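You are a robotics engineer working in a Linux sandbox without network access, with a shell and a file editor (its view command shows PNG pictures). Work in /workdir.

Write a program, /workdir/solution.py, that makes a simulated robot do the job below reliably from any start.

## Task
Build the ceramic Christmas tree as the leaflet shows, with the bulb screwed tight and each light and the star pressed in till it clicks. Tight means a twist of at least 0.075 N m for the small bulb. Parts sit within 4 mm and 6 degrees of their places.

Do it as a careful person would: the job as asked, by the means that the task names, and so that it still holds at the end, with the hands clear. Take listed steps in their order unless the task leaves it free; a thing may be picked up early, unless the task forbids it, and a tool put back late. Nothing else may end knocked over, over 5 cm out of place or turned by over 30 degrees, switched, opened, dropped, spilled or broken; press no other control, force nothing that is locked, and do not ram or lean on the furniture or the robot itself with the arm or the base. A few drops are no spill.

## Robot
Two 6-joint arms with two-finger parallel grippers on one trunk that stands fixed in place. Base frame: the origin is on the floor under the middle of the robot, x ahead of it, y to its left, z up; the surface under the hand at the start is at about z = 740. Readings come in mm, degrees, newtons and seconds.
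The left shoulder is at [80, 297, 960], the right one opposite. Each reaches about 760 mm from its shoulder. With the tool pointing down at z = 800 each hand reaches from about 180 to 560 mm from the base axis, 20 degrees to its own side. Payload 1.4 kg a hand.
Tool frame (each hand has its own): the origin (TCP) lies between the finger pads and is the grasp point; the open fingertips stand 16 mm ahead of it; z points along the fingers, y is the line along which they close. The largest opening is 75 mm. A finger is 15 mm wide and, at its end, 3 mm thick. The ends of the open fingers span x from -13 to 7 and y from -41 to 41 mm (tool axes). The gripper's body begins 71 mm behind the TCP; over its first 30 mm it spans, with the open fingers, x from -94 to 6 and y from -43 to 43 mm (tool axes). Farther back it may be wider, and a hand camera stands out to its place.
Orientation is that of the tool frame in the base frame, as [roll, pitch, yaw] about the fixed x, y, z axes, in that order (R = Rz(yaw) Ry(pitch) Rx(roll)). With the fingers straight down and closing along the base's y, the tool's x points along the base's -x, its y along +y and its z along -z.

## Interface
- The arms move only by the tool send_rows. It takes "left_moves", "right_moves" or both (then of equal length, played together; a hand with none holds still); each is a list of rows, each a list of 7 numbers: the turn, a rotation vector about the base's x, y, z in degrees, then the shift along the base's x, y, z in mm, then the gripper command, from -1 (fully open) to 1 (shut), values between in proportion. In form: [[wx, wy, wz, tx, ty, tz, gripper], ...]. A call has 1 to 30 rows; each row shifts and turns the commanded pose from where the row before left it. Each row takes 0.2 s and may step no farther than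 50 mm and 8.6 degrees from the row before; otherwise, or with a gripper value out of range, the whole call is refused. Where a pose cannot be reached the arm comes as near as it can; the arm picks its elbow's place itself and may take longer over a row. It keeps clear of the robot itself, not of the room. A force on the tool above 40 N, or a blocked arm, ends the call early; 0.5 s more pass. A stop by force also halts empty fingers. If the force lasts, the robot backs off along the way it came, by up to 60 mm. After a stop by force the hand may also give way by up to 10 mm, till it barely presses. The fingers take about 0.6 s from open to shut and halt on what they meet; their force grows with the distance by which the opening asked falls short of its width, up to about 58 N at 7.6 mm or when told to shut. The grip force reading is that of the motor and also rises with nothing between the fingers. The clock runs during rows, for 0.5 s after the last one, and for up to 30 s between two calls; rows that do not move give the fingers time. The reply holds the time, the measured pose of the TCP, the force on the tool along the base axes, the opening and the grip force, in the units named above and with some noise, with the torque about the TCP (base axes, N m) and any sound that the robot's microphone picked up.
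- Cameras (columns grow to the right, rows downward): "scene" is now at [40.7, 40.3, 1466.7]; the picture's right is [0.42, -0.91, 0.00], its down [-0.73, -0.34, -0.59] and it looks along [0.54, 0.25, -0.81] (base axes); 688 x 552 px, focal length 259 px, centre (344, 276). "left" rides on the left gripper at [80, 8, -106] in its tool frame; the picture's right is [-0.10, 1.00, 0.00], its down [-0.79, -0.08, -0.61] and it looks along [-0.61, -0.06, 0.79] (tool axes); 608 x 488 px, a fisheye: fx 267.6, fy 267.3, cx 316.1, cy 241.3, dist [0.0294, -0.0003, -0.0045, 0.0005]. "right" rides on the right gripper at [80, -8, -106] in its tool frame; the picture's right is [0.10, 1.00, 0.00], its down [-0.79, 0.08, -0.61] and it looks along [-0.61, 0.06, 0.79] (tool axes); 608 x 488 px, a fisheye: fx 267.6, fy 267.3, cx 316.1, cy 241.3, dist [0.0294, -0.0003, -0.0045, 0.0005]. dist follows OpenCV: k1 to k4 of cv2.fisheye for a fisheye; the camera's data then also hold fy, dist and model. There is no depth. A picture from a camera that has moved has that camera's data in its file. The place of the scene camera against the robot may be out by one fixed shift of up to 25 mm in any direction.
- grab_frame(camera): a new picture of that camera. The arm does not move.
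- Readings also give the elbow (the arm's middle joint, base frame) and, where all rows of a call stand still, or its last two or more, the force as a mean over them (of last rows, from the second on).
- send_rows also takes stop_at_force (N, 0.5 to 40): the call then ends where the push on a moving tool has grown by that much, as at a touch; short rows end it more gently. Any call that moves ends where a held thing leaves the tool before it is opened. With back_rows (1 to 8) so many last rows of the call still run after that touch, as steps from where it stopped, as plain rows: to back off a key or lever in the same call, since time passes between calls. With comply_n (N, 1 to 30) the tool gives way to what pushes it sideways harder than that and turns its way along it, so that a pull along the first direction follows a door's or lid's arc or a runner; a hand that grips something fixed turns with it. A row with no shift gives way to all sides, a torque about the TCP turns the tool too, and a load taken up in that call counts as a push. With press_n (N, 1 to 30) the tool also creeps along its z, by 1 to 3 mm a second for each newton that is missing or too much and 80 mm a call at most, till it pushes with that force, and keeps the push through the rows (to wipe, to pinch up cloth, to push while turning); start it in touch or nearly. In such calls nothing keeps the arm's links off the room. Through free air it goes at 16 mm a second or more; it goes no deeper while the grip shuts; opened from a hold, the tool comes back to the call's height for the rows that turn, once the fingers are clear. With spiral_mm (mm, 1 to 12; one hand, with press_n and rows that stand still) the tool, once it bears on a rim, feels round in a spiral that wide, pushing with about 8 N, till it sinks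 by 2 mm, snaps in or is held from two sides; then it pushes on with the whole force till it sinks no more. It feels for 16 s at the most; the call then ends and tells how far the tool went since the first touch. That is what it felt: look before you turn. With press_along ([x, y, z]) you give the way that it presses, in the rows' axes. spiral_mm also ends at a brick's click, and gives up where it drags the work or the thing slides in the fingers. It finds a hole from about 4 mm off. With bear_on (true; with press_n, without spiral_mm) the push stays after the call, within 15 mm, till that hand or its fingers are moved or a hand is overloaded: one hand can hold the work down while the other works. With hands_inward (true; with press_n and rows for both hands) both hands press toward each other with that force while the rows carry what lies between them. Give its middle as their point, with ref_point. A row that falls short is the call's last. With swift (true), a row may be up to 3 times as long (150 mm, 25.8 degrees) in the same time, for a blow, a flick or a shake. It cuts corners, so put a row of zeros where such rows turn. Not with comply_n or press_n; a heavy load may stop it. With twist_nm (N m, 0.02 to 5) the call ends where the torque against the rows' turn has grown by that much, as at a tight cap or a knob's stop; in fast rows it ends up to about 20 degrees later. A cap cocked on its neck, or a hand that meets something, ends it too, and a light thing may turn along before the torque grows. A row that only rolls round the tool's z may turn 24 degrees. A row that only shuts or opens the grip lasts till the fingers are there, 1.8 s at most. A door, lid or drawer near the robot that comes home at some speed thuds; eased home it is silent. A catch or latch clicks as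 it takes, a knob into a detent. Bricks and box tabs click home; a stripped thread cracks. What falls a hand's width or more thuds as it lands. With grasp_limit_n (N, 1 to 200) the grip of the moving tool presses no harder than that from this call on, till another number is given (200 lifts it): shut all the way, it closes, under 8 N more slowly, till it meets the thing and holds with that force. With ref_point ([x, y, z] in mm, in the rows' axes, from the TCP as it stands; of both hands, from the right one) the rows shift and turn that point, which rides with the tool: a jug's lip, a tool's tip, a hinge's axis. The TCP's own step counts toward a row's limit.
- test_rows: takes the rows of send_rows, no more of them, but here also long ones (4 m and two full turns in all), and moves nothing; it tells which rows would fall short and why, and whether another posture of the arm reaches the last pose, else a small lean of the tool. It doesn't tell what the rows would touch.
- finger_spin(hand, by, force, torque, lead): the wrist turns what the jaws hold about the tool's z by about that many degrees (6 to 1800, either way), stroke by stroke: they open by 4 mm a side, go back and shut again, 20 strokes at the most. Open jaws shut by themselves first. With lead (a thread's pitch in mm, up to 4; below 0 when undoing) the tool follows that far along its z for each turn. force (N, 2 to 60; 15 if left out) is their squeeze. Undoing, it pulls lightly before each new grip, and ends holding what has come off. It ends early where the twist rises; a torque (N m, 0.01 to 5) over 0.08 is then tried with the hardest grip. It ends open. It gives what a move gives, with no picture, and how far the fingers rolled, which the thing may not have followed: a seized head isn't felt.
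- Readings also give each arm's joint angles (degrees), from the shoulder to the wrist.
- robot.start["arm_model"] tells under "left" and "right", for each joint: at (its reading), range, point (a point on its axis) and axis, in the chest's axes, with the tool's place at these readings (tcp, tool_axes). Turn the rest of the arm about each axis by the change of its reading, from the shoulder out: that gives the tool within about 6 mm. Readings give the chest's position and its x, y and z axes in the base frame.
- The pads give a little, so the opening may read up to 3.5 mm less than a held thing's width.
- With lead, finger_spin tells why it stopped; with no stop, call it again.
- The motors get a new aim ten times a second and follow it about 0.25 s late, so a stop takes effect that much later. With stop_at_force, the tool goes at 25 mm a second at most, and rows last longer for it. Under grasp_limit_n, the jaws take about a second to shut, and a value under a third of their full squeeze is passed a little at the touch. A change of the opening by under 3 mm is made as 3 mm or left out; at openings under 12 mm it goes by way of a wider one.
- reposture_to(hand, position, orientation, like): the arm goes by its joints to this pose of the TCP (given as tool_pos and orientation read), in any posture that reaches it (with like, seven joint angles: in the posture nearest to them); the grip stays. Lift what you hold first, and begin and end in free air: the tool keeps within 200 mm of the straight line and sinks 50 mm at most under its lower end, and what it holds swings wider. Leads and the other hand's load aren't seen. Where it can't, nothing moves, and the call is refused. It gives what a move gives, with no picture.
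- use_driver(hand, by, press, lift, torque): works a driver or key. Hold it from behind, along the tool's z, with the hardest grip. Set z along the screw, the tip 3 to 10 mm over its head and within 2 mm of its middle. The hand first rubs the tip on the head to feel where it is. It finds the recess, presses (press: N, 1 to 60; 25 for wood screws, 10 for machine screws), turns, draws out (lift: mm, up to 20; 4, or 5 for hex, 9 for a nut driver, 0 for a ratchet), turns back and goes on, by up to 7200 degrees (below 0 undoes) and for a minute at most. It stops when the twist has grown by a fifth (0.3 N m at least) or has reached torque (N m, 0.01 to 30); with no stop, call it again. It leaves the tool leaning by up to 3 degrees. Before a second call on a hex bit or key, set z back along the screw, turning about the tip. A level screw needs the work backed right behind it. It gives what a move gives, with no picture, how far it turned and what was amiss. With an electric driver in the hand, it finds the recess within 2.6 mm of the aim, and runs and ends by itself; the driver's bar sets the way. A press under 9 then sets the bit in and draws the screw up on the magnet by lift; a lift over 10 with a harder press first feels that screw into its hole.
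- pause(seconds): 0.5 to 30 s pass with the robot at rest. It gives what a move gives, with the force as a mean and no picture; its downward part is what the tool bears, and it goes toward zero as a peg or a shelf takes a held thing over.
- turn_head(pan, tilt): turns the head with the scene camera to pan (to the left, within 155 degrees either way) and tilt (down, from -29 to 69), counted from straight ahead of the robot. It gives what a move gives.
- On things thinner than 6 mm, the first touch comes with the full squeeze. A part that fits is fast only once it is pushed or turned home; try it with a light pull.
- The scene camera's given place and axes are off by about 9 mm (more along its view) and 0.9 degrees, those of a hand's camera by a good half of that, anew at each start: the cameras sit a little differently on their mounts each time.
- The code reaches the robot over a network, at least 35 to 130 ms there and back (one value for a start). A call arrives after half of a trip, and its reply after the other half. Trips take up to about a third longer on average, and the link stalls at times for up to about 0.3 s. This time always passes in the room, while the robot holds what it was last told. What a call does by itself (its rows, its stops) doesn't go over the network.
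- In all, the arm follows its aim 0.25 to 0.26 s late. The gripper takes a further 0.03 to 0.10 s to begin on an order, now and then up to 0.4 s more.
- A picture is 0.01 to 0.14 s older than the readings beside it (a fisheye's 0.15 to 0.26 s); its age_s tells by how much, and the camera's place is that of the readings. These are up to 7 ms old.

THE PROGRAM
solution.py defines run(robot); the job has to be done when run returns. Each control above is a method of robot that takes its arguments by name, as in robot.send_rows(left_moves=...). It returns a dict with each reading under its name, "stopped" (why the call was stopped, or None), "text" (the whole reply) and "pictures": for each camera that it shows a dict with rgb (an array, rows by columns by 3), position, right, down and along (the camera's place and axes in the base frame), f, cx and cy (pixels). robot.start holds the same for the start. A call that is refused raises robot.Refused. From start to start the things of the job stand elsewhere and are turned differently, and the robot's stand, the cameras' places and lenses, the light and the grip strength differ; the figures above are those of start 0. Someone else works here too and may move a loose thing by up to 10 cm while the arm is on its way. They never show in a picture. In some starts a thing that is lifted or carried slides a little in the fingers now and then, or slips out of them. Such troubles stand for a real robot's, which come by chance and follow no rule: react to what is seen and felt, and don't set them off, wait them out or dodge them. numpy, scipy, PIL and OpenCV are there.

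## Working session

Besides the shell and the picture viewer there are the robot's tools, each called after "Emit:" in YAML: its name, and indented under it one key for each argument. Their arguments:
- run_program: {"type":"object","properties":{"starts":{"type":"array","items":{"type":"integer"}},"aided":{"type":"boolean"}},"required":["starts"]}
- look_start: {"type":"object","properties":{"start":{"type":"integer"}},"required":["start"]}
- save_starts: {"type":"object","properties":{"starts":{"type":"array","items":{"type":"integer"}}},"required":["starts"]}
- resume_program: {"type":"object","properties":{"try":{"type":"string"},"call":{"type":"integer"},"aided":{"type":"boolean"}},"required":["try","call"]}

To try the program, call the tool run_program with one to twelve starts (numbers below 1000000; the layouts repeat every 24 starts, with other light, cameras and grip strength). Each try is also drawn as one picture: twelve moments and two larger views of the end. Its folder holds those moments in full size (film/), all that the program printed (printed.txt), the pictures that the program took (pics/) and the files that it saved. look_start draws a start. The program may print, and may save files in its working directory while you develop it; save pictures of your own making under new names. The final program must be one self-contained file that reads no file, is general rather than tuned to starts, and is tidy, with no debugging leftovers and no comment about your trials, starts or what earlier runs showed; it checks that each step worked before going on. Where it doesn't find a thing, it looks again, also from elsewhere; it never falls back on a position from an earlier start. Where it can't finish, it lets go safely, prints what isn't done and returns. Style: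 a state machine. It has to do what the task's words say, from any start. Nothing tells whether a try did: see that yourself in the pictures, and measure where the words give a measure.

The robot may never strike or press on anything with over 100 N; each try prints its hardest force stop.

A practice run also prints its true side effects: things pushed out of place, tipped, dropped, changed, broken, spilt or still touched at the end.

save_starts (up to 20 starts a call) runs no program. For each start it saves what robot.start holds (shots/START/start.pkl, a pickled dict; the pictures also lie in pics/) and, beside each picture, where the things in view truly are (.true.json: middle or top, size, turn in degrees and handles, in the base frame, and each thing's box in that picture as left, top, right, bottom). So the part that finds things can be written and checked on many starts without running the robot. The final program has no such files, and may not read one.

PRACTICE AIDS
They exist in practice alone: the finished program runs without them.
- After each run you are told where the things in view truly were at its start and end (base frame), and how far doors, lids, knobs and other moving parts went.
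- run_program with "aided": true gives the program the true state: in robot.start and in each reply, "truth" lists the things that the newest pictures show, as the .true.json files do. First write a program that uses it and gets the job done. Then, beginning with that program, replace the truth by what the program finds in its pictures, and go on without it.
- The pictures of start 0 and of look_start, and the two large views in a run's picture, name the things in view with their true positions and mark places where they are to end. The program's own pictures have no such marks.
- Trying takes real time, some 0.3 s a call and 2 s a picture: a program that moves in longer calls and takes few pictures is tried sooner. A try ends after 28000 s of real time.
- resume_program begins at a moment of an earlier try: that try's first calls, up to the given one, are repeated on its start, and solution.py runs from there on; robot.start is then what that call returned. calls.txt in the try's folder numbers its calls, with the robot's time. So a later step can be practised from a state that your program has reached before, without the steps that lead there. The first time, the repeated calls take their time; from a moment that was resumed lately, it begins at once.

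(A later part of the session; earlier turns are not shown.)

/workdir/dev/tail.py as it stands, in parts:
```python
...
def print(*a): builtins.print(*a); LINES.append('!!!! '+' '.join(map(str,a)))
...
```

Emit:
run_program:
  starts: [236,237,238,239,240,241,242,243,244,245,246,247]

```text
start 236: the program ran to its end; ended at 1966 s after 1013 calls; force stops 0; side effects: none; picture: runs/050_start236/film.png
truly, at the start (base frame, mm): tree base middle [450.0, 200.0, 763.0], turned -90.0 degrees; large tree tier middle [403.0, 412.0, 776.0], turned 108.0 degrees; middle tree tier middle [293.0, 669.0, 773.0], turned 177.0 degrees; small tree tier middle [462.0, 624.0, 781.0], turned 83.0 degrees; small bulb middle [651.0, -60.0, 751.0], turned -146.0 degrees; red peg light middle [534.0, -157.0, 746.0], turned -62.0 degrees; red peg light middle [263.0, -10.0, 746.0], turned 16.0 degrees; red peg light middle [409.0, -288.0, 746.0], turned -35.0 degrees; red peg light middle [288.0, -79.0, 746.0], turned -175.0 degrees; red peg light middle [531.0, 33.0, 746.0], turned 153.0 degrees; red peg light middle [304.0, -23.0, 746.0], turned 65.0 degrees; yellow peg light middle [364.0, -225.0, 746.0], turned 57.0 degrees; yellow peg light middle [316.0, 221.0, 746.0], turned 34.0 degrees; yellow peg light middle [263.0, 63.0, 746.0], turned -168.0 degrees; yellow peg light middle [244.0, 152.0, 746.0], turned 91.0 degrees; yellow peg light middle [412.0, 72.0, 746.0], turned -2.0 degrees
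truly, at the end (base frame, mm): tree base middle [454.0, 203.0, 763.0], turned -97.0 degrees; large tree tier middle [453.0, 204.0, 811.0], turned 113.0 degrees; middle tree tier middle [448.0, 205.0, 866.0], turned 160.0 degrees; small tree tier middle [454.0, 203.0, 926.0], turned 53.0 degrees; red peg light middle [419.0, 285.0, 808.0], turned 83.0 degrees; red peg light middle [366.0, 215.0, 808.0], turned 160.0 degrees; red peg light middle [400.0, 134.0, 808.0], turned -121.0 degrees; red peg light middle [506.0, 274.0, 808.0], turned 37.0 degrees; red peg light middle [487.0, 123.0, 808.0], turned -41.0 degrees; yellow peg light middle [392.0, 226.0, 866.0], turned 157.0 degrees; yellow peg light middle [456.0, 269.0, 866.0], turned 102.0 degrees; yellow peg light middle [517.0, 222.0, 866.0], turned 36.0 degrees; yellow peg light middle [413.0, 151.0, 866.0], turned -140.0 degrees; yellow peg light middle [491.0, 149.0, 866.0], turned -84.0 degrees; blue peg light middle [481.0, 239.0, 918.0], turned 59.0 degrees; blue peg light middle [418.0, 230.0, 918.0], turned 134.0 degrees
set_bulb: the bulb is not where it was
The tree is built.

start 237: the program ran to its end; ended at 1923 s after 1045 calls; force stops 0; side effects: none; picture: runs/050_start237/film.png
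truly, at the start (base frame, mm): tree base middle [495.0, 89.0, 763.0], turned -3.0 degrees; large tree tier middle [525.0, 339.0, 776.0], turned -7.0 degrees; middle tree tier middle [399.0, 507.0, 773.0], turned -26.0 degrees; small tree tier middle [597.0, 527.0, 781.0], turned -64.0 degrees; small bulb middle [531.0, -264.0, 751.0], turned -170.0 degrees; red peg light middle [581.0, -46.0, 746.0], turned 28.0 degrees; red peg light middle [291.0, -128.0, 746.0], turned 174.0 degrees; red peg light middle [602.0, -159.0, 746.0], turned -139.0 degrees; red peg light middle [305.0, 76.0, 746.0], turned -55.0 degrees; red peg light middle [299.0, -26.0, 746.0], turned -65.0 degrees; red peg light middle [330.0, 136.0, 746.0], turned 22.0 degrees; yellow peg light middle [604.0, -84.0, 746.0], turned -5.0 degrees; yellow peg light middle [375.0, 78.0, 746.0], turned -68.0 degrees; yellow peg light middle [406.0, -357.0, 746.0], turned 138.0 degrees; yellow peg light middle [613.0, 104.0, 746.0], turned 138.0 degrees; yellow peg light middle [341.0, -120.0, 746.0], turned 3.0 degrees
truly, at the end (base frame, mm): tree base middle [465.0, 133.0, 763.0], turned -5.0 degrees; large tree tier middle [464.0, 133.0, 811.0], turned 37.0 degrees; middle tree tier middle [471.0, 133.0, 866.0], turned 1.0 degrees; small tree tier middle [464.0, 132.0, 926.0], turned -55.0 degrees; red peg light middle [454.0, 221.0, 808.0], turned 89.0 degrees; red peg light middle [535.0, 186.0, 808.0], turned 45.0 degrees; red peg light middle [394.0, 80.0, 808.0], turned -149.0 degrees; red peg light middle [475.0, 46.0, 808.0], turned -90.0 degrees; red peg light middle [383.0, 168.0, 808.0], turned 151.0 degrees; yellow peg light middle [483.0, 196.0, 866.0], turned 102.0 degrees; yellow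 peg light middle [486.0, 71.0, 866.0], turned -73.0 degrees; yellow peg light middle [412.0, 93.0, 866.0], turned -132.0 degrees; yellow peg light middle [530.0, 135.0, 866.0], turned 5.0 degrees; yellow peg light middle [410.0, 171.0, 866.0], turned 96.0 degrees; blue peg light middle [427.0, 106.0, 918.0], turned -139.0 degrees; blue peg light middle [439.0, 169.0, 918.0], turned 137.0 degrees
light: the red light hangs askew in the fingers
The tree is built.

start 238: the program ran to its end; ended at 1926 s after 1020 calls; force stops 0; side effects: none; picture: runs/050_start238/film.png
truly, at the start (base frame, mm): tree base middle [546.0, 315.0, 763.0], turned 83.0 degrees; large tree tier middle [609.0, 516.0, 776.0], turned 5.0 degrees; middle tree tier middle [457.0, 784.0, 773.0], turned 93.0 degrees; small tree tier middle [628.0, 776.0, 781.0], turned -35.0 degrees; small bulb middle [461.0, 170.0, 751.0], turned -153.0 degrees; red peg light middle [434.0, 281.0, 746.0], turned -111.0 degrees; red peg light middle [705.0, 81.0, 746.0], turned 52.0 degrees; red peg light middle [475.0, -132.0, 746.0], turned -163.0 degrees; red peg light middle [394.0, 383.0, 746.0], turned 78.0 degrees; red peg light middle [568.0, 173.0, 746.0], turned 80.0 degrees; red peg light middle [351.0, 196.0, 746.0], turned 42.0 degrees; yellow peg light middle [461.0, 424.0, 746.0], turned 4.0 degrees; yellow peg light middle [413.0, 186.0, 746.0], turned 2.0 degrees; yellow peg light middle [612.0, 171.0, 746.0], turned 138.0 degrees; yellow peg light middle [345.0, 312.0, 746.0], turned -72.0 degrees; yellow peg light middle [525.0, 75.0, 768.0], turned -120.0 degrees
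truly, at the end (base frame, mm): tree base middle [411.0, 234.0, 763.0], turned 61.0 degrees; large tree tier middle [410.0, 234.0, 811.0], turned -3.0 degrees; middle tree tier middle [411.0, 241.0, 866.0], turned 91.0 degrees; small tree tier middle [410.0, 234.0, 926.0], turned -34.0 degrees; red peg light middle [457.0, 308.0, 808.0], turned 49.0 degrees; red peg light middle [369.0, 312.0, 808.0], turned 92.0 degrees; red peg light middle [362.0, 160.0, 808.0], turned -74.0 degrees; red peg light middle [322.0, 238.0, 808.0], turned -175.0 degrees; red peg light middle [450.0, 156.0, 808.0], turned -37.0 degrees; yellow peg light middle [372.0, 181.0, 866.0], turned -100.0 degrees; yellow peg light middle [410.0, 301.0, 866.0], turned 134.0 degrees; yellow peg light middle [348.0, 254.0, 866.0], turned 178.0 degrees; yellow peg light middle [473.0, 256.0, 866.0], turned 63.0 degrees; yellow peg light middle [450.0, 182.0, 866.0], turned -7.0 degrees; blue peg light middle [435.0, 271.0, 918.0], turned 79.0 degrees; blue peg light middle [448.0, 209.0, 918.0], turned -23.0 degrees
The tree is built.

start 239: the program ran to its end; ended at 1352 s after 690 calls; force stops 0; side effects: tree bulb on the floor; picture: runs/050_start239/film.png
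truly, at the start (base frame, mm): tree base middle [499.0, 110.0, 763.0], turned 87.0 degrees; large tree tier middle [444.0, 335.0, 776.0], turned -37.0 degrees; middle tree tier middle [402.0, 622.0, 773.0], turned 80.0 degrees; small tree tier middle [659.0, 491.0, 781.0], turned -58.0 degrees; small bulb middle [324.0, -253.0, 751.0], turned 107.0 degrees; red peg light middle [383.0, 108.0, 746.0], turned 134.0 degrees; red peg light middle [284.0, 289.0, 746.0], turned 81.0 degrees; red peg light middle [560.0, -22.0, 746.0], turned 103.0 degrees; red peg light middle [306.0, -60.0, 746.0], turned -14.0 degrees; red peg light middle [421.0, -261.0, 746.0], turned 73.0 degrees; red peg light middle [685.0, -55.0, 746.0], turned 107.0 degrees; yellow peg light middle [636.0, 108.0, 746.0], turned -41.0 degrees; yellow peg light middle [353.0, 62.0, 746.0], turned 177.0 degrees; yellow peg light middle [302.0, -113.0, 746.0], turned -175.0 degrees; yellow peg light middle [577.0, -162.0, 746.0], turned -12.0 degrees; yellow peg light middle [377.0, 18.0, 746.0], turned 59.0 degrees
truly, at the end (base frame, mm): tree base middle [461.0, 109.0, 763.0], turned 84.0 degrees; large tree tier middle [444.0, 335.0, 776.0], turned -37.0 degrees; middle tree tier middle [402.0, 622.0, 773.0], turned 80.0 degrees; small tree tier middle [659.0, 491.0, 781.0], turned -58.0 degrees; red peg light middle [398.0, -151.0, 765.0], turned -141.0 degrees; red peg light middle [284.0, 289.0, 746.0], turned 81.0 degrees; red peg light middle [295.0, -185.0, 746.0], turned 45.0 degrees; red peg light middle [306.0, -60.0, 746.0], turned -14.0 degrees; red peg light middle [421.0, -261.0, 746.0], turned 73.0 degrees; red peg light middle [345.0, 218.0, 746.0], turned 89.0 degrees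; yellow peg light middle [402.0, -93.0, 765.0], turned 30.0 degrees; yellow peg light middle [353.0, 62.0, 746.0], turned 177.0 degrees; yellow peg light middle [302.0, -113.0, 746.0], turned -175.0 degrees; yellow peg light middle [577.0, -162.0, 746.0], turned -12.0 degrees; yellow peg light middle [377.0, 18.0, 746.0], turned 59.0 degrees; blue peg light middle [566.0, -281.0, 746.0], turned 17.0 degrees
clear: the blue light is not well in the fingers
clear: the blue light lies otherwise than was thought
clear: the blue light lies otherwise than was thought
clear: the blue light is not well in the fingers
clear: the blue light is not well in the fingers
clear: the blue light lies otherwise than was thought
clear: the blue light lies otherwise than was thought
clear: the blue light lies otherwise than was thought
clear: the blue light lies otherwise than was thought
set_bulb: the bulb is not where it was
tighten: the bulb does not stand in its socket
tighten: the bulb does not stand in its socket
tighten: the bulb does not stand in its socket
tighten: the bulb does not stand in its socket
tighten: the bulb does not stand in its socket
tighten: the bulb does not stand in its socket
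tighten: the bulb does not stand in its socket
tighten: the bulb does not stand in its socket
tighten: the bulb does not stand in its socket
tighten: the bulb does not stand in its socket
tighten: the bulb does not stand in its socket
Not done: the bulb, the large tier, 6 of the red lights, the middle tier, 5 of the yellow lights, the small tier, 4 of the blue lights, the star

start 240: the program ran to its end; ended at 1791 s after 953 calls; force stops 0; side effects: none; picture: runs/050_start240/film.png
truly, at the start (base frame, mm): tree base middle [464.0, 243.0, 763.0], turned -87.0 degrees; large tree tier middle [435.0, 441.0, 776.0], turned -180.0 degrees; middle tree tier middle [317.0, 671.0, 773.0], turned 151.0 degrees; small tree tier middle [595.0, 642.0, 781.0], turned -55.0 degrees; small bulb middle [274.0, -16.0, 751.0], turned -138.0 degrees; red peg light middle [292.0, -171.0, 746.0], turned -46.0 degrees; red peg light middle [588.0, -11.0, 746.0], turned -21.0 degrees; red peg light middle [658.0, -122.0, 746.0], turned -170.0 degrees; red peg light middle [282.0, 133.0, 746.0], turned -61.0 degrees; red peg light middle [391.0, 132.0, 746.0], turned -155.0 degrees; red peg light middle [507.0, -215.0, 746.0], turned 58.0 degrees; yellow peg light middle [264.0, 220.0, 746.0], turned -22.0 degrees; yellow peg light middle [577.0, 218.0, 746.0], turned -156.0 degrees; yellow peg light middle [478.0, 112.0, 746.0], turned 149.0 degrees; yellow peg light middle [368.0, -179.0, 746.0], turned 52.0 degrees; yellow peg light middle [543.0, 124.0, 746.0], turned -164.0 degrees
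truly, at the end (base frame, mm): tree base middle [415.0, 231.0, 763.0], turned -89.0 degrees; large tree tier middle [414.0, 232.0, 811.0], turned 176.0 degrees; middle tree tier middle [409.0, 234.0, 866.0], turned 163.0 degrees; small tree tier middle [414.0, 231.0, 926.0], turned -36.0 degrees; red peg light middle [375.0, 311.0, 808.0], turned 137.0 degrees; red peg light middle [365.0, 159.0, 808.0], turned -132.0 degrees; red peg light middle [326.0, 238.0, 808.0], turned 163.0 degrees; red peg light middle [452.0, 152.0, 808.0], turned -75.0 degrees; red peg light middle [463.0, 305.0, 808.0], turned 42.0 degrees; yellow peg light middle [477.0, 254.0, 866.0], turned -32.0 degrees; yellow peg light middle [413.0, 298.0, 866.0], turned 80.0 degrees; yellow peg light middle [455.0, 180.0, 866.0], turned -46.0 degrees; yellow peg light middle [377.0, 178.0, 866.0], turned -135.0 degrees; yellow peg light middle [351.0, 251.0, 866.0], turned 147.0 degrees; blue peg light middle [450.0, 205.0, 918.0], turned -90.0 degrees; blue peg light middle [440.0, 268.0, 918.0], turned 59.0 degrees
The tree is built.

start 241: the program ran to its end; ended at 2027 s after 1113 calls; force stops 0; side effects: none; picture: runs/050_start241/film.png
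truly, at the start (base frame, mm): tree base middle [463.0, 249.0, 763.0], turned -85.0 degrees; large tree tier middle [575.0, 447.0, 776.0], turned -7.0 degrees; middle tree tier middle [379.0, 657.0, 773.0], turned -32.0 degrees; small tree tier middle [621.0, 638.0, 781.0], turned 41.0 degrees; small bulb middle [328.0, 140.0, 751.0], turned 146.0 degrees; red peg light middle [334.0, 205.0, 746.0], turned -5.0 degrees; red peg light middle [586.0, 240.0, 746.0], turned -103.0 degrees; red peg light middle [292.0, 2.0, 746.0], turned 59.0 degrees; red peg light middle [356.0, 27.0, 746.0], turned -178.0 degrees; red peg light middle [526.0, 131.0, 746.0], turned -3.0 degrees; red peg light middle [454.0, 136.0, 746.0], turned 101.0 degrees; yellow peg light middle [288.0, 375.0, 746.0], turned 110.0 degrees; yellow peg light middle [608.0, 168.0, 746.0], turned 75.0 degrees; yellow peg light middle [393.0, -211.0, 746.0], turned 61.0 degrees; yellow peg light middle [600.0, -24.0, 746.0], turned -87.0 degrees; yellow peg light middle [395.0, -110.0, 768.0], turned 85.0 degrees
truly, at the end (base frame, mm): tree base middle [452.0, 199.0, 763.0], turned -99.0 degrees; large tree tier middle [451.0, 200.0, 811.0], turned -7.0 degrees; middle tree tier middle [455.0, 194.0, 866.0], turned -55.0 degrees; small tree tier middle [452.0, 199.0, 926.0], turned 52.0 degrees; red peg light middle [417.0, 282.0, 808.0], turned 107.0 degrees; red peg light middle [505.0, 270.0, 808.0], turned 26.0 degrees; red peg light middle [398.0, 131.0, 808.0], turned -161.0 degrees; red peg light middle [364.0, 212.0, 808.0], turned -160.0 degrees; red peg light middle [485.0, 119.0, 808.0], turned -79.0 degrees; yellow peg light middle [412.0, 147.0, 866.0], turned -125.0 degrees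; yellow peg light middle [515.0, 219.0, 866.0], turned 12.0 degrees; yellow peg light middle [453.0, 266.0, 866.0], turned 91.0 degrees; yellow peg light middle [389.0, 221.0, 866.0], turned 162.0 degrees; yellow peg light middle [489.0, 145.0, 866.0], turned 179.0 degrees; blue peg light middle [479.0, 234.0, 918.0], turned 66.0 degrees; blue peg light middle [487.0, 171.0, 918.0], turned -14.0 degrees
light: the yellow light does not click
The tree is built.

start 242: the program ran to its end; ended at 2210 s after 1219 calls; force stops 0; side effects: none; picture: runs/050_start242/film.png
truly, at the start (base frame, mm): tree base middle [592.0, 217.0, 763.0], turned -156.0 degrees; large tree tier middle [564.0, 472.0, 776.0], turned -49.0 degrees; middle tree tier middle [376.0, 618.0, 773.0], turned -38.0 degrees; small tree tier middle [687.0, 727.0, 781.0], turned 121.0 degrees; small bulb middle [301.0, -49.0, 751.0], turned -175.0 degrees; red peg light middle [629.0, -30.0, 746.0], turned -96.0 degrees; red peg light middle [424.0, 301.0, 746.0], turned -32.0 degrees; red peg light middle [376.0, 213.0, 746.0], turned 4.0 degrees; red peg light middle [319.0, -118.0, 746.0], turned -177.0 degrees; red peg light middle [358.0, -179.0, 746.0], turned -8.0 degrees; red peg light middle [453.0, -232.0, 746.0], turned 10.0 degrees; yellow peg light middle [345.0, 29.0, 746.0], turned -100.0 degrees; yellow peg light middle [448.0, 198.0, 746.0], turned 9.0 degrees; yellow peg light middle [309.0, 227.0, 746.0], turned 36.0 degrees; yellow peg light middle [640.0, 42.0, 746.0], turned 60.0 degrees; yellow peg light middle [580.0, -83.0, 746.0], turned 45.0 degrees
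truly, at the end (base frame, mm): tree base middle [462.0, 185.0, 763.0], turned -169.0 degrees; large tree tier middle [462.0, 186.0, 811.0], turned -10.0 degrees; middle tree tier middle [466.0, 181.0, 866.0], turned -56.0 degrees; small tree tier middle [462.0, 186.0, 926.0], turned 139.0 degrees; red peg light middle [431.0, 268.0, 808.0], turned 27.0 degrees; red peg light middle [375.0, 201.0, 808.0], turned 164.0 degrees; red peg light middle [518.0, 254.0, 808.0], turned 77.0 degrees; red peg light middle [492.0, 103.0, 808.0], turned -75.0 degrees; red peg light middle [406.0, 118.0, 808.0], turned -153.0 degrees; yellow peg light middle [400.0, 209.0, 866.0], turned -169.0 degrees; yellow peg light middle [499.0, 131.0, 866.0], turned -55.0 degrees; yellow peg light middle [421.0, 134.0, 866.0], turned -105.0 degrees; yellow peg light middle [526.0, 204.0, 866.0], turned 25.0 degrees; yellow peg light middle [465.0, 252.0, 866.0], turned 62.0 degrees; blue peg light middle [496.0, 156.0, 918.0], turned 57.0 degrees; blue peg light middle [428.0, 215.0, 918.0], turned 170.0 degrees
present: the red light is not well in the fingers
stack: the small tier is not to be seen
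stack: the small tier is not to be seen
stack: the small tier is not to be seen
stack: the small tier is not to be seen
The tree is built.

start 243: the program ran to its end; ended at 1894 s after 1003 calls; force stops 0; side effects: none; picture: runs/050_start243/film.png
truly, at the start (base frame, mm): tree base middle [482.0, 147.0, 763.0], turned -90.0 degrees; large tree tier middle [556.0, 367.0, 776.0], turned -36.0 degrees; middle tree tier middle [456.0, 617.0, 773.0], turned 48.0 degrees; small tree tier middle [670.0, 590.0, 781.0], turned -5.0 degrees; small bulb middle [293.0, -102.0, 751.0], turned 130.0 degrees; red peg light middle [324.0, -166.0, 746.0], turned 97.0 degrees; red peg light middle [592.0, 161.0, 746.0], turned -100.0 degrees; red peg light middle [352.0, 140.0, 746.0], turned -6.0 degrees; red peg light middle [563.0, 12.0, 746.0], turned 156.0 degrees; red peg light middle [559.0, -198.0, 746.0], turned 75.0 degrees; red peg light middle [631.0, -110.0, 746.0], turned 64.0 degrees; yellow peg light middle [408.0, -285.0, 746.0], turned -52.0 degrees; yellow peg light middle [656.0, 70.0, 746.0], turned -40.0 degrees; yellow peg light middle [610.0, -294.0, 746.0], turned -124.0 degrees; yellow peg light middle [290.0, -12.0, 746.0], turned -51.0 degrees; blue peg light middle [337.0, 76.0, 746.0], turned -83.0 degrees
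truly, at the end (base frame, mm): tree base middle [489.0, 152.0, 763.0], turned -101.0 degrees; large tree tier middle [489.0, 153.0, 811.0], turned -22.0 degrees; middle tree tier middle [490.0, 157.0, 866.0], turned 72.0 degrees; small tree tier middle [488.0, 150.0, 926.0], turned 37.0 degrees; red peg light middle [558.0, 206.0, 808.0], turned 40.0 degrees; red peg light middle [419.0, 99.0, 808.0], turned -101.0 degrees; red peg light middle [477.0, 240.0, 808.0], turned 88.0 degrees; red peg light middle [407.0, 186.0, 808.0], turned 126.0 degrees; yellow peg light middle [554.0, 151.0, 866.0], turned 3.0 degrees; yellow peg light middle [508.0, 214.0, 866.0], turned 99.0 degrees; yellow peg light middle [435.0, 190.0, 866.0], turned 135.0 degrees; yellow peg light middle [435.0, 113.0, 866.0], turned -135.0 degrees; blue peg light middle [460.0, 186.0, 918.0], turned 132.0 degrees; blue peg light middle [452.0, 123.0, 918.0], turned -171.0 degrees; blue peg light middle [523.0, 178.0, 918.0], turned 27.0 degrees; blue peg light middle [515.0, 115.0, 918.0], turned -85.0 degrees
light: the red light lies otherwise than was thought
present: the yellow light lies otherwise than was thought
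present: the yellow light lies otherwise than was thought
present: the yellow light lies otherwise than was thought
present: the yellow light is not well in the fingers
The tree is built.

start 244: the program ran to its end; ended at 2607 s after 1362 calls; force stops 0; side effects: none; picture: runs/050_start244/film.png
truly, at the start (base frame, mm): tree base middle [491.0, 341.0, 763.0], turned 29.0 degrees; large tree tier middle [476.0, 560.0, 776.0], turned 5.0 degrees; middle tree tier middle [326.0, 769.0, 773.0], turned 96.0 degrees; small tree tier middle [525.0, 795.0, 781.0], turned 155.0 degrees; small bulb middle [302.0, -168.0, 751.0], turned -118.0 degrees; red peg light middle [385.0, -159.0, 746.0], turned 95.0 degrees; red peg light middle [320.0, -118.0, 746.0], turned -116.0 degrees; red peg light middle [534.0, 69.0, 746.0], turned -166.0 degrees; red peg light middle [250.0, -110.0, 746.0], turned 126.0 degrees; red peg light middle [471.0, 147.0, 746.0], turned 121.0 degrees; red peg light middle [238.0, 77.0, 746.0], turned -59.0 degrees; yellow peg light middle [267.0, 27.0, 746.0], turned -27.0 degrees; yellow peg light middle [338.0, 188.0, 746.0], turned -166.0 degrees; yellow peg light middle [516.0, -136.0, 746.0], turned 45.0 degrees; yellow peg light middle [597.0, 152.0, 746.0], turned -142.0 degrees; yellow peg light middle [438.0, -133.0, 746.0], turned 10.0 degrees
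truly, at the end (base frame, mm): tree base middle [415.0, 232.0, 763.0], turned -27.0 degrees; large tree tier middle [414.0, 232.0, 811.0], turned -4.0 degrees; middle tree tier middle [413.0, 239.0, 866.0], turned 92.0 degrees; small tree tier middle [413.0, 234.0, 926.0], turned -125.0 degrees; red peg light middle [365.0, 159.0, 808.0], turned -114.0 degrees; red peg light middle [326.0, 238.0, 808.0], turned -176.0 degrees; red peg light middle [463.0, 305.0, 808.0], turned 16.0 degrees; red peg light middle [375.0, 311.0, 808.0], turned 107.0 degrees; red peg light middle [453.0, 153.0, 808.0], turned -125.0 degrees; red peg light middle [502.0, 226.0, 808.0], turned -5.0 degrees; yellow peg light middle [350.0, 251.0, 866.0], turned 103.0 degrees; yellow peg light middle [454.0, 181.0, 866.0], turned -137.0 degrees; yellow peg light middle [410.0, 299.0, 866.0], turned 50.0 degrees; yellow peg light middle [377.0, 178.0, 866.0], turned -82.0 degrees; blue peg light middle [375.0, 259.0, 918.0], turned -129.0 degrees; blue peg light middle [387.0, 197.0, 918.0], turned -118.0 degrees
clear: the blue light lies otherwise than was thought
tighten: the base is not where it was
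light: the right arm was stopped: stopped in row 12 (right hand): the held thing left the tool; the commanded pose is now the measured one
present: the left arm was stopped: stopped in row 9 (left hand): the held thing left the tool; the commanded pose is now the measured one
present: no blue light lies so that it can be taken
present: no blue light lies so that it can be taken
present: no blue light lies so that it can be taken
present: no blue light lies so that it can be taken
present: no blue light lies so that it can be taken
present: no blue light lies so that it can be taken
present: no blue light lies so that it can be taken
present: no blue light lies so that it can be taken
present: no blue light lies so that it can be taken
present: no blue light lies so that it can be taken
present: no blue light lies so that it can be taken
Not done: 1 of the blue lights, the star

start 245: the program ran to its end; ended at 1919 s after 1020 calls; force stops 0; side effects: none; picture: runs/050_start245/film.png
truly, at the start (base frame, mm): tree base middle [450.0, 200.0, 763.0], turned -90.0 degrees; large tree tier middle [449.0, 425.0, 776.0], turned -45.0 degrees; middle tree tier middle [352.0, 595.0, 773.0], turned -42.0 degrees; small tree tier middle [667.0, 548.0, 781.0], turned -130.0 degrees; small bulb middle [292.0, -142.0, 751.0], turned 154.0 degrees; red peg light middle [307.0, 187.0, 746.0], turned 140.0 degrees; red peg light middle [251.0, -145.0, 746.0], turned 81.0 degrees; red peg light middle [411.0, 88.0, 746.0], turned -63.0 degrees; red peg light middle [542.0, -142.0, 746.0], turned 157.0 degrees; red peg light middle [323.0, 124.0, 746.0], turned 134.0 degrees; red peg light middle [245.0, 58.0, 746.0], turned -175.0 degrees;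 yellow peg light middle [473.0, -250.0, 746.0], turned -46.0 degrees; yellow peg light middle [589.0, 129.0, 746.0], turned 8.0 degrees; yellow peg light middle [593.0, -15.0, 746.0], turned -163.0 degrees; yellow peg light middle [254.0, 113.0, 746.0], turned 16.0 degrees; yellow peg light middle [269.0, -47.0, 746.0], turned -10.0 degrees
truly, at the end (base frame, mm): tree base middle [466.0, 216.0, 763.0], turned -97.0 degrees; large tree tier middle [464.0, 216.0, 811.0], turned -7.0 degrees; middle tree tier middle [469.0, 210.0, 866.0], turned -56.0 degrees; small tree tier middle [465.0, 215.0, 926.0], turned -128.0 degrees; red peg light middle [411.0, 145.0, 808.0], turned -123.0 degrees; red peg light middle [429.0, 296.0, 808.0], turned 121.0 degrees; red peg light middle [517.0, 286.0, 808.0], turned 58.0 degrees; red peg light middle [377.0, 226.0, 808.0], turned -141.0 degrees; yellow peg light middle [529.0, 234.0, 866.0], turned 63.0 degrees; yellow peg light middle [425.0, 163.0, 866.0], turned -141.0 degrees; yellow peg light middle [403.0, 238.0, 866.0], turned 153.0 degrees; yellow peg light middle [467.0, 282.0, 866.0], turned 74.0 degrees; blue peg light middle [500.0, 187.0, 918.0], turned 41.0 degrees; blue peg light middle [493.0, 250.0, 918.0], turned 82.0 degrees; blue peg light middle [430.0, 243.0, 918.0], turned 157.0 degrees; blue peg light middle [437.0, 180.0, 918.0], turned -137.0 degrees
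clear: the blue light lies otherwise than was thought
set_bulb: the base is not where it was
The tree is built.

start 246: the program ran to its end; ended at 2018 s after 1068 calls; force stops 1, the hardest at 42 N; side effects: none; picture: runs/050_start246/film.png
truly, at the start (base frame, mm): tree base middle [500.0, 250.0, 763.0], turned -90.0 degrees; large tree tier middle [498.0, 471.0, 776.0], turned -23.0 degrees; middle tree tier middle [396.0, 727.0, 773.0], turned -141.0 degrees; small tree tier middle [577.0, 694.0, 781.0], turned 176.0 degrees; small bulb middle [445.0, 116.0, 751.0], turned -151.0 degrees; red peg light middle [476.0, -241.0, 746.0], turned 26.0 degrees; red peg light middle [299.0, -54.0, 746.0], turned 66.0 degrees; red peg light middle [619.0, 271.0, 746.0], turned 161.0 degrees; red peg light middle [520.0, 125.0, 746.0], turned -113.0 degrees; red peg light middle [310.0, 102.0, 746.0], turned 64.0 degrees; red peg light middle [444.0, -29.0, 768.0], turned -112.0 degrees; yellow peg light middle [351.0, 323.0, 746.0], turned -83.0 degrees; yellow peg light middle [290.0, 212.0, 746.0], turned -112.0 degrees; yellow peg light middle [323.0, 15.0, 746.0], turned -86.0 degrees; yellow peg light middle [593.0, -73.0, 746.0], turned -65.0 degrees; yellow peg light middle [342.0, 232.0, 746.0], turned 168.0 degrees
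truly, at the end (base frame, mm): tree base middle [474.0, 202.0, 763.0], turned -115.0 degrees; large tree tier middle [473.0, 202.0, 811.0], turned -8.0 degrees; middle tree tier middle [470.0, 198.0, 866.0], turned -130.0 degrees; small tree tier middle [473.0, 202.0, 926.0], turned -130.0 degrees; red peg light middle [419.0, 133.0, 808.0], turned -79.0 degrees; red peg light middle [527.0, 272.0, 808.0], turned 64.0 degrees; red peg light middle [440.0, 284.0, 808.0], turned 72.0 degrees; red peg light middle [507.0, 121.0, 808.0], turned -53.0 degrees; red peg light middle [386.0, 214.0, 808.0], turned 153.0 degrees; yellow peg light middle [412.0, 228.0, 866.0], turned 111.0 degrees; yellow peg light middle [538.0, 219.0, 866.0], turned 44.0 degrees; yellow peg light middle [478.0, 269.0, 866.0], turned 81.0 degrees; yellow peg light middle [509.0, 147.0, 866.0], turned -31.0 degrees; yellow peg light middle [431.0, 152.0, 866.0], turned -112.0 degrees; blue peg light middle [502.0, 237.0, 918.0], turned -68.0 degrees; blue peg light middle [439.0, 231.0, 918.0], turned 146.0 degrees
present: the left arm was stopped: stopped in row 10 (left hand): the force on the tool passed its limit at 42 N (the readings are from after the stop); the commanded pose is now the measured one
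The tree is built.

start 247: the program ran to its end; ended at 1933 s after 1005 calls; force stops 0; side effects: none; picture: runs/050_start247/film.png
truly, at the start (base frame, mm): tree base middle [451.0, 162.0, 763.0], turned -44.0 degrees; large tree tier middle [442.0, 431.0, 776.0], turned 4.0 degrees; middle tree tier middle [339.0, 672.0, 773.0], turned -80.0 degrees; small tree tier middle [550.0, 633.0, 781.0], turned 43.0 degrees; small bulb middle [526.0, -178.0, 751.0], turned -130.0 degrees; red peg light middle [288.0, 148.0, 746.0], turned 86.0 degrees; red peg light middle [618.0, -24.0, 746.0], turned 117.0 degrees; red peg light middle [244.0, -35.0, 746.0], turned 155.0 degrees; red peg light middle [425.0, -269.0, 746.0], turned 55.0 degrees; red peg light middle [606.0, -114.0, 746.0], turned 118.0 degrees; red peg light middle [373.0, -289.0, 746.0], turned 30.0 degrees; yellow peg light middle [265.0, 71.0, 746.0], turned 133.0 degrees; yellow peg light middle [553.0, -97.0, 746.0], turned 114.0 degrees; yellow peg light middle [321.0, 237.0, 746.0], turned 113.0 degrees; yellow peg light middle [475.0, 38.0, 746.0], turned 101.0 degrees; yellow peg light middle [366.0, -216.0, 746.0], turned 95.0 degrees
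truly, at the end (base frame, mm): tree base middle [451.0, 161.0, 763.0], turned -44.0 degrees; large tree tier middle [450.0, 162.0, 811.0], turned 49.0 degrees; middle tree tier middle [454.0, 157.0, 866.0], turned -59.0 degrees; small tree tier middle [451.0, 161.0, 926.0], turned 49.0 degrees; red peg light middle [392.0, 96.0, 808.0], turned 170.0 degrees; red peg light middle [479.0, 79.0, 808.0], turned -103.0 degrees; red peg light middle [421.0, 245.0, 808.0], turned 136.0 degrees; red peg light middle [508.0, 229.0, 808.0], turned 47.0 degrees; red peg light middle [364.0, 179.0, 808.0], turned -8.0 degrees; yellow peg light middle [457.0, 228.0, 866.0], turned 80.0 degrees; yellow peg light middle [485.0, 105.0, 866.0], turned -35.0 degrees; yellow peg light middle [391.0, 188.0, 866.0], turned 149.0 degrees; yellow peg light middle [516.0, 176.0, 866.0], turned -13.0 degrees; yellow peg light middle [407.0, 113.0, 866.0], turned -142.0 degrees; blue peg light middle [484.0, 131.0, 918.0], turned -45.0 degrees; blue peg light middle [481.0, 195.0, 918.0], turned 43.0 degrees
present: the red light is not well in the fingers
The tree is built.
```

```bash
cd /workdir; ls runs/050_start239; head -c 1500 runs/050_start239/calls.txt; echo; ls runs/050_start239/pics | grep png | tr '\n' ' ' | cut -c1-2500; cat runs/050_start239/pics/010_*.json
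```

```text
calls.txt
film
film.png
pics
printed.txt
solution.py
1 0.8 s send_rows
2 4.4 s send_rows
3 5.2 s send_rows
4 9.0 s send_rows
5 13.1 s send_rows
6 13.1 s grab_frame
7 18.2 s send_rows
8 18.2 s grab_frame
9 19.9 s send_rows
10 19.9 s grab_frame
11 23.4 s send_rows
12 23.4 s grab_frame
13 26.0 s send_rows
14 26.1 s grab_frame
15 29.9 s send_rows
16 30.1 s grab_frame
17 33.6 s send_rows
18 33.6 s grab_frame
19 37.7 s send_rows
20 37.7 s grab_frame
21 40.8 s send_rows
22 40.8 s grab_frame
23 42.6 s send_rows
24 42.7 s grab_frame
25 49.4 s send_rows
26 50.7 s send_rows
27 54.8 s send_rows
28 54.9 s grab_frame
29 58.3 s send_rows
30 58.3 s grab_frame
31 65.0 s send_rows
32 66.1 s send_rows
33 66.2 s grab_frame
34 72.8 s send_rows
35 72.8 s grab_frame
36 75.5 s send_rows
37 75.5 s grab_frame
38 78.6 s send_rows
39 78.7 s grab_frame
40 82.5 s send_rows
41 82.5 s grab_frame
42 87.2 s send_rows
43 87.2 s grab_frame
44 93.1 s send_rows
45 93.2 s grab_frame
46 95.8 s send_rows
47 95.9 s grab_frame
48 100.5 s send_rows
49 111.7 s send_rows
50 111.8 s grab_frame
51 114.4 s send_rows
52 114.5 s grab_frame
53 116.9 s send_rows
54 116.9 s grab_frame
55 119.3 s send_rows
56 119.4 s grab_frame
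57 123.5 s send_rows
58 126.5 s send_rows
59 126.5 s grab_frame
60 129.3 s send_rows
61 129.4 s grab_frame
62 131.6 s send_rows
63 131.7 s grab_frame
64 134.3 s send_rows
65 134.4 s grab_frame
66 136.8 s send_rows
67 136.8 s grab_frame
68 139.5 s send_rows
69 139.5 s grab_frame
70 144.0 s send_rows
71 166.7 s send_rows
72 166.8 s grab_frame
73 168.3 s send_r
000_left.png 000_right.png 000_scene.png 008_left.png 011_left.png 013_left.png 016_left.png 018_left.png 021_left.png 023_left.png 026_left.png 028_left.png 030_left.png 036_right.png 038_right.png 042_right.png 045_right.png 047_right.png 050_right.png 052_right.png 055_right.png 058_right.png 060_right.png 065_right.png 067_right.png 069_right.png 072_right.png 076_left.png 078_left.png 080_left.png 083_left.png 085_left.png 087_left.png 092_left.png 107_right.png 128_right.png 130_right.png 132_right.png 134_right.png 138_left.png 140_left.png 142_left.png 144_left.png 146_left.png 149_left.png 154_right.png 167_left.png 170_left.png 183_left.png 186_left.png 191_left.png 194_left.png 209_right.png 211_right.png 213_right.png 215_right.png 218_left.png 221_left.png 223_left.png 225_left.png 227_left.png 229_left.png 233_right.png 249_left.png 260_left.png 264_left.png 268_left.png 281_right.png 284_right.png 286_right.png 288_right.png 291_left.png 293_left.png 295_left.png 297_left.png 299_left.png 301_left.png 306_left.png 308_left.png 310_left.png 312_left.png 315_left.png 327_left.png 342_right.png 352_right.png 354_right.png 357_right.png 359_right.png 362_left.png 364_left.png 366_left.png 368_left.png 370_left.png 372_left.png 377_left.png 389_right.png 391_right.png 393_right.png 395_right.png 399_left.png 401_left.png 403_left.png 405_left.png 407_left.png 409_left.png 413_left.png 426_right.png 428_right.png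 430_right.png 432_right.png 435_left.png 437_left.png 439_left.png 441_left.png 443_left.png 445_left.png 450_left.png 462_right.png 464_right.png 466_right.png 468_right.png 471_left.png 473_left.png 475_left.png 478_left.png 480_left.png 482_left.png 486_left.png 498_right.png 500_right.png 502_right.png 505_right.png 508_left.png 510_left.png 512_left.png 514_left.png 516_left.png 518_left.png 522_left.png 535_right.png 537_right.png 539_right.png 541_right.png 544_left.png 546_left.png 548_left.png 550_left.png 552_left.png 554_left.png 558_left.png 571_right.png 573_right.png 575_right.png 577_right.png 580_left.png 582_left.png 584_left.png 586_left.png 588_left.png 590_left.png 595_left.png 607_right.png 609_right.png 611_right.png 613_right.png 616_left.png 618_left.png 620_left.png 622_left.png 624_left.png 626_left.png 631_left.png 643_right.png 645_right.png 647_right.png 649_right.png 652_left.png 654_left.png 656_left.png 658_left.png 660_left.png 662_left.png 667_left.png 679_right.png 681_right.png 683_right.png 685_right.pcat: 'runs/050_start239/pics/010_*.json': No such file or directory
```

View /workdir/runs/050_start239/film.png

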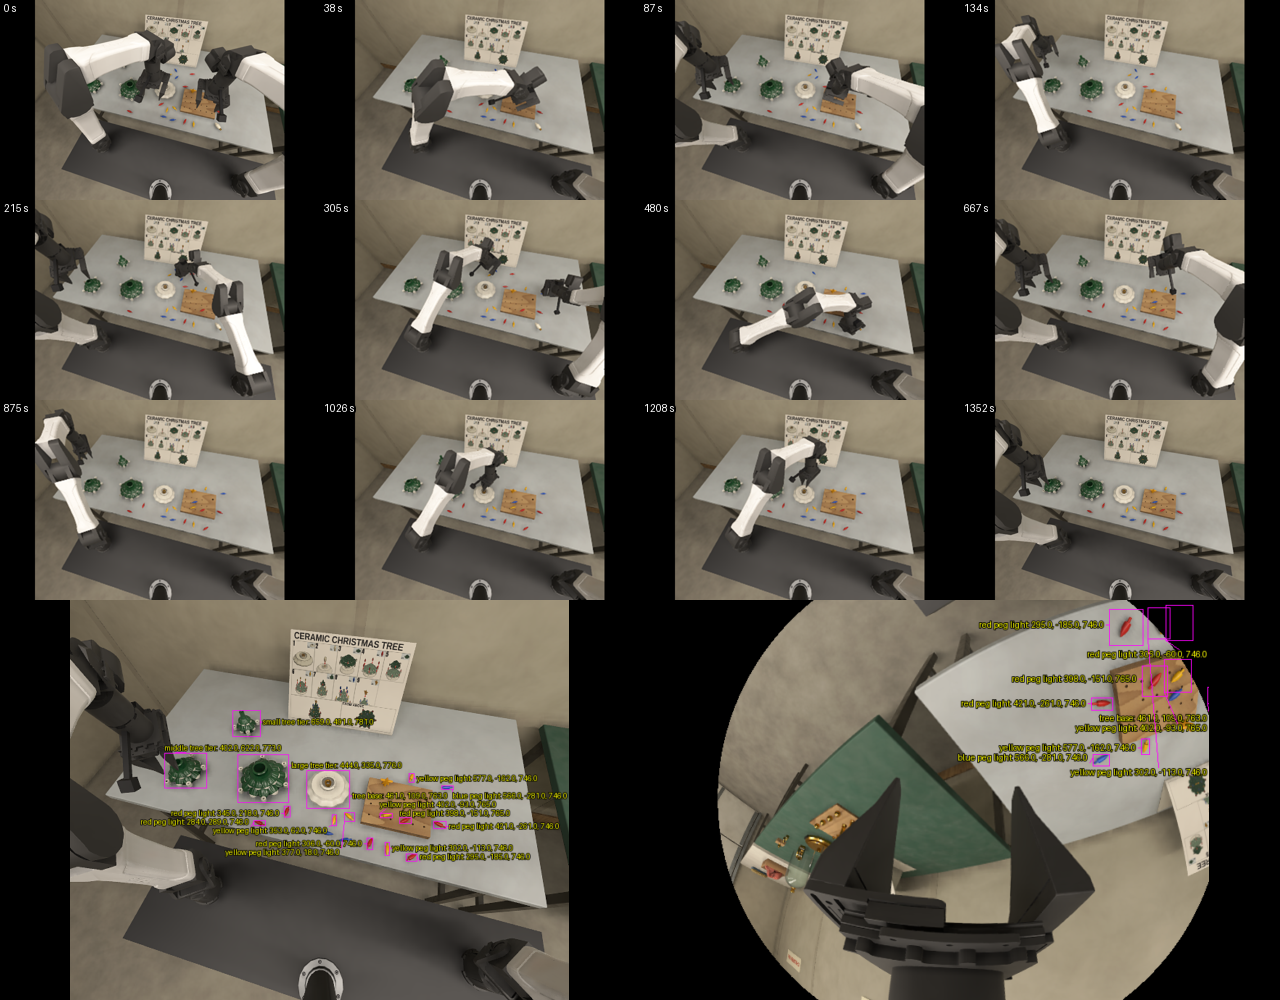

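View /workdir/runs/050_start244/film.png

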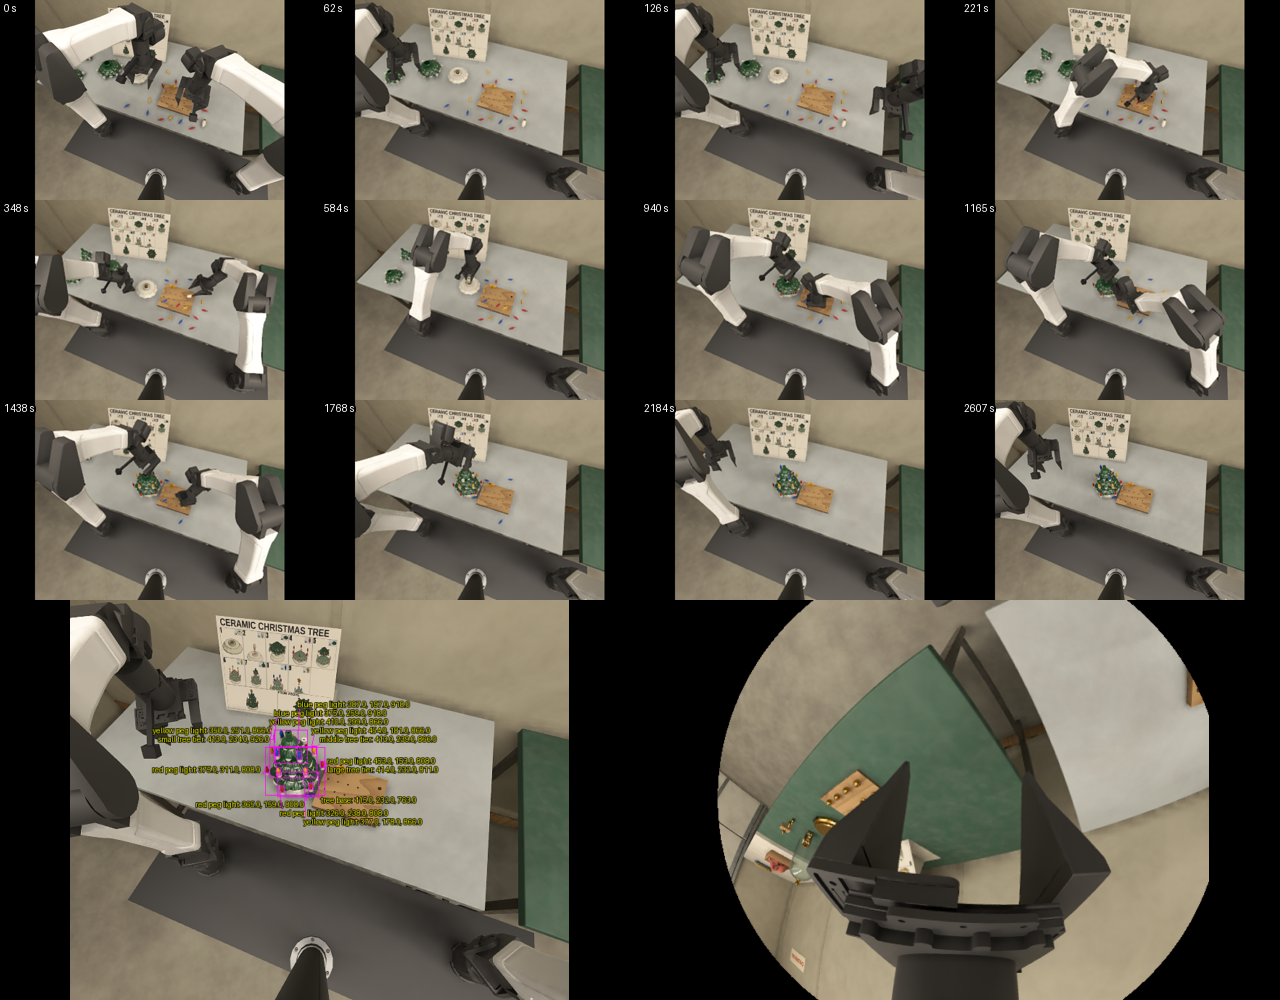

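```bash
cd /workdir/dev; cat > t.py <<'E'
import cv2,numpy as np,glob
d='/workdir/runs/050_start239/'
ims=[cv2.resize(cv2.imread(f)[200:380,330:620],None,fx=2,fy=2,interpolation=cv2.INTER_CUBIC) for f in sorted(glob.glob(d+'film/*.png'))[3:9]]
A=np.vstack([np.hstack(ims[:3]),np.hstack(ims[3:])])
ps=[]
for n in('128_right','154_right','209_right','233_right','249_left','260_left','264_left','268_left','281_right','342_right'):
    im=cv2.resize(cv2.imread(d+f'pics/{n}.png')[::-1,::-1],(348,279)); im=np.ascontiguousarray(im); cv2.putText(im,n,(5,20),0,.6,(0,0,255),2); ps.append(im)
cv2.imwrite('/tmp/m.png',np.vstack([A,np.hstack(ps[:5]),np.hstack(ps[5:])]))
d='/workdir/runs/050_start244/'
fs=sorted(glob.glob(d+'pics/*.png'),key=lambda f:int(f.split('/')[-1].split('_')[0]))
print([f.split('/')[-1][:-4] for f in fs[-135:-95]],[f.split('/')[-1][:-4] for f in fs[-10:]])
ps=[]
for f in fs[-10:-4]:
    im=np.ascontiguousarray(cv2.imread(f)[::-1,::-1]); cv2.putText(im,f.split('/')[-1],(5,20),0,.6,(0,0,255),2); ps.append(im)
cv2.imwrite('/tmp/n.png',np.vstack([np.hstack(ps[:3]),np.hstack(ps[3:])]))
E
python3 t.py; awk '$2>395 && $2<560' ../runs/050_start239/calls.txt | tr '\n' ';' | sed 's/ s send_rows//g'
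```

```text
['989_left', '992_right', '998_right', '999_left', '1001_right', '1002_left', '1004_right', '1005_left', '1007_right', '1008_left', '1010_right', '1011_left', '1013_right', '1014_left', '1016_right', '1026_right', '1039_left', '1045_left', '1049_right', '1055_right', '1056_left', '1058_right', '1059_left', '1061_right', '1072_left', '1086_left', '1092_left', '1096_right', '1103_right', '1104_left', '1106_right', '1107_left', '1109_right', '1110_left', '1112_right', '1130_right', '1132_right', '1134_right', '1136_right', '1139_left'] ['1404_right', '1406_right', '1408_right', '1410_right', '1413_left', '1415_left', '1417_left', '1419_left', '1421_left', '1423_left']
183 397.5;184 397.5 s grab_frame;185 400.4;186 400.4 s grab_frame;187 403.0;188 403.1 s grab_frame;189 405.5;190 405.6 s grab_frame;191 408.0;192 408.0 s grab_frame;193 410.7;194 410.7 s grab_frame;195 415.5;196 428.2;197 428.2 s grab_frame;198 429.6;199 431.9;200 432.9;201 433.8;202 435.8;203 437.6;204 442.8;205 445.1;206 446.1;207 447.4;208 456.1;209 458.4;210 459.4;211 464.4;212 464.5 s grab_frame;213 467.4;214 469.6;215 471.4;216 478.1;217 480.5;218 481.5;219 483.1;220 485.1;221 491.0;222 491.0 s grab_frame;223 494.0;224 498.1;225 501.1;226 501.2 s grab_frame;227 504.3;228 509.1;229 509.1 s grab_frame;230 511.9;231 513.1;232 517.1;233 518.0;234 519.4;235 520.4;236 521.7;237 522.7;238 523.5 s reposture_to;239 530.1;240 530.9 s reposture_to;241 533.5;242 533.6 s grab_frame;243 536.6;244 536.7 s grab_frame;245 539.1;246 539.1 s grab_frame;247 541.8;248 541.8 s grab_frame;249 545.0;250 548.6;251 548.7 s grab_frame;252 552.1;253 552.2 s grab_frame;254 554.6;255 554.6 s grab_frame;256 557.3;257 557.3 s grab_frame;258 559.7;259 559.8 s grab_frame;
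```

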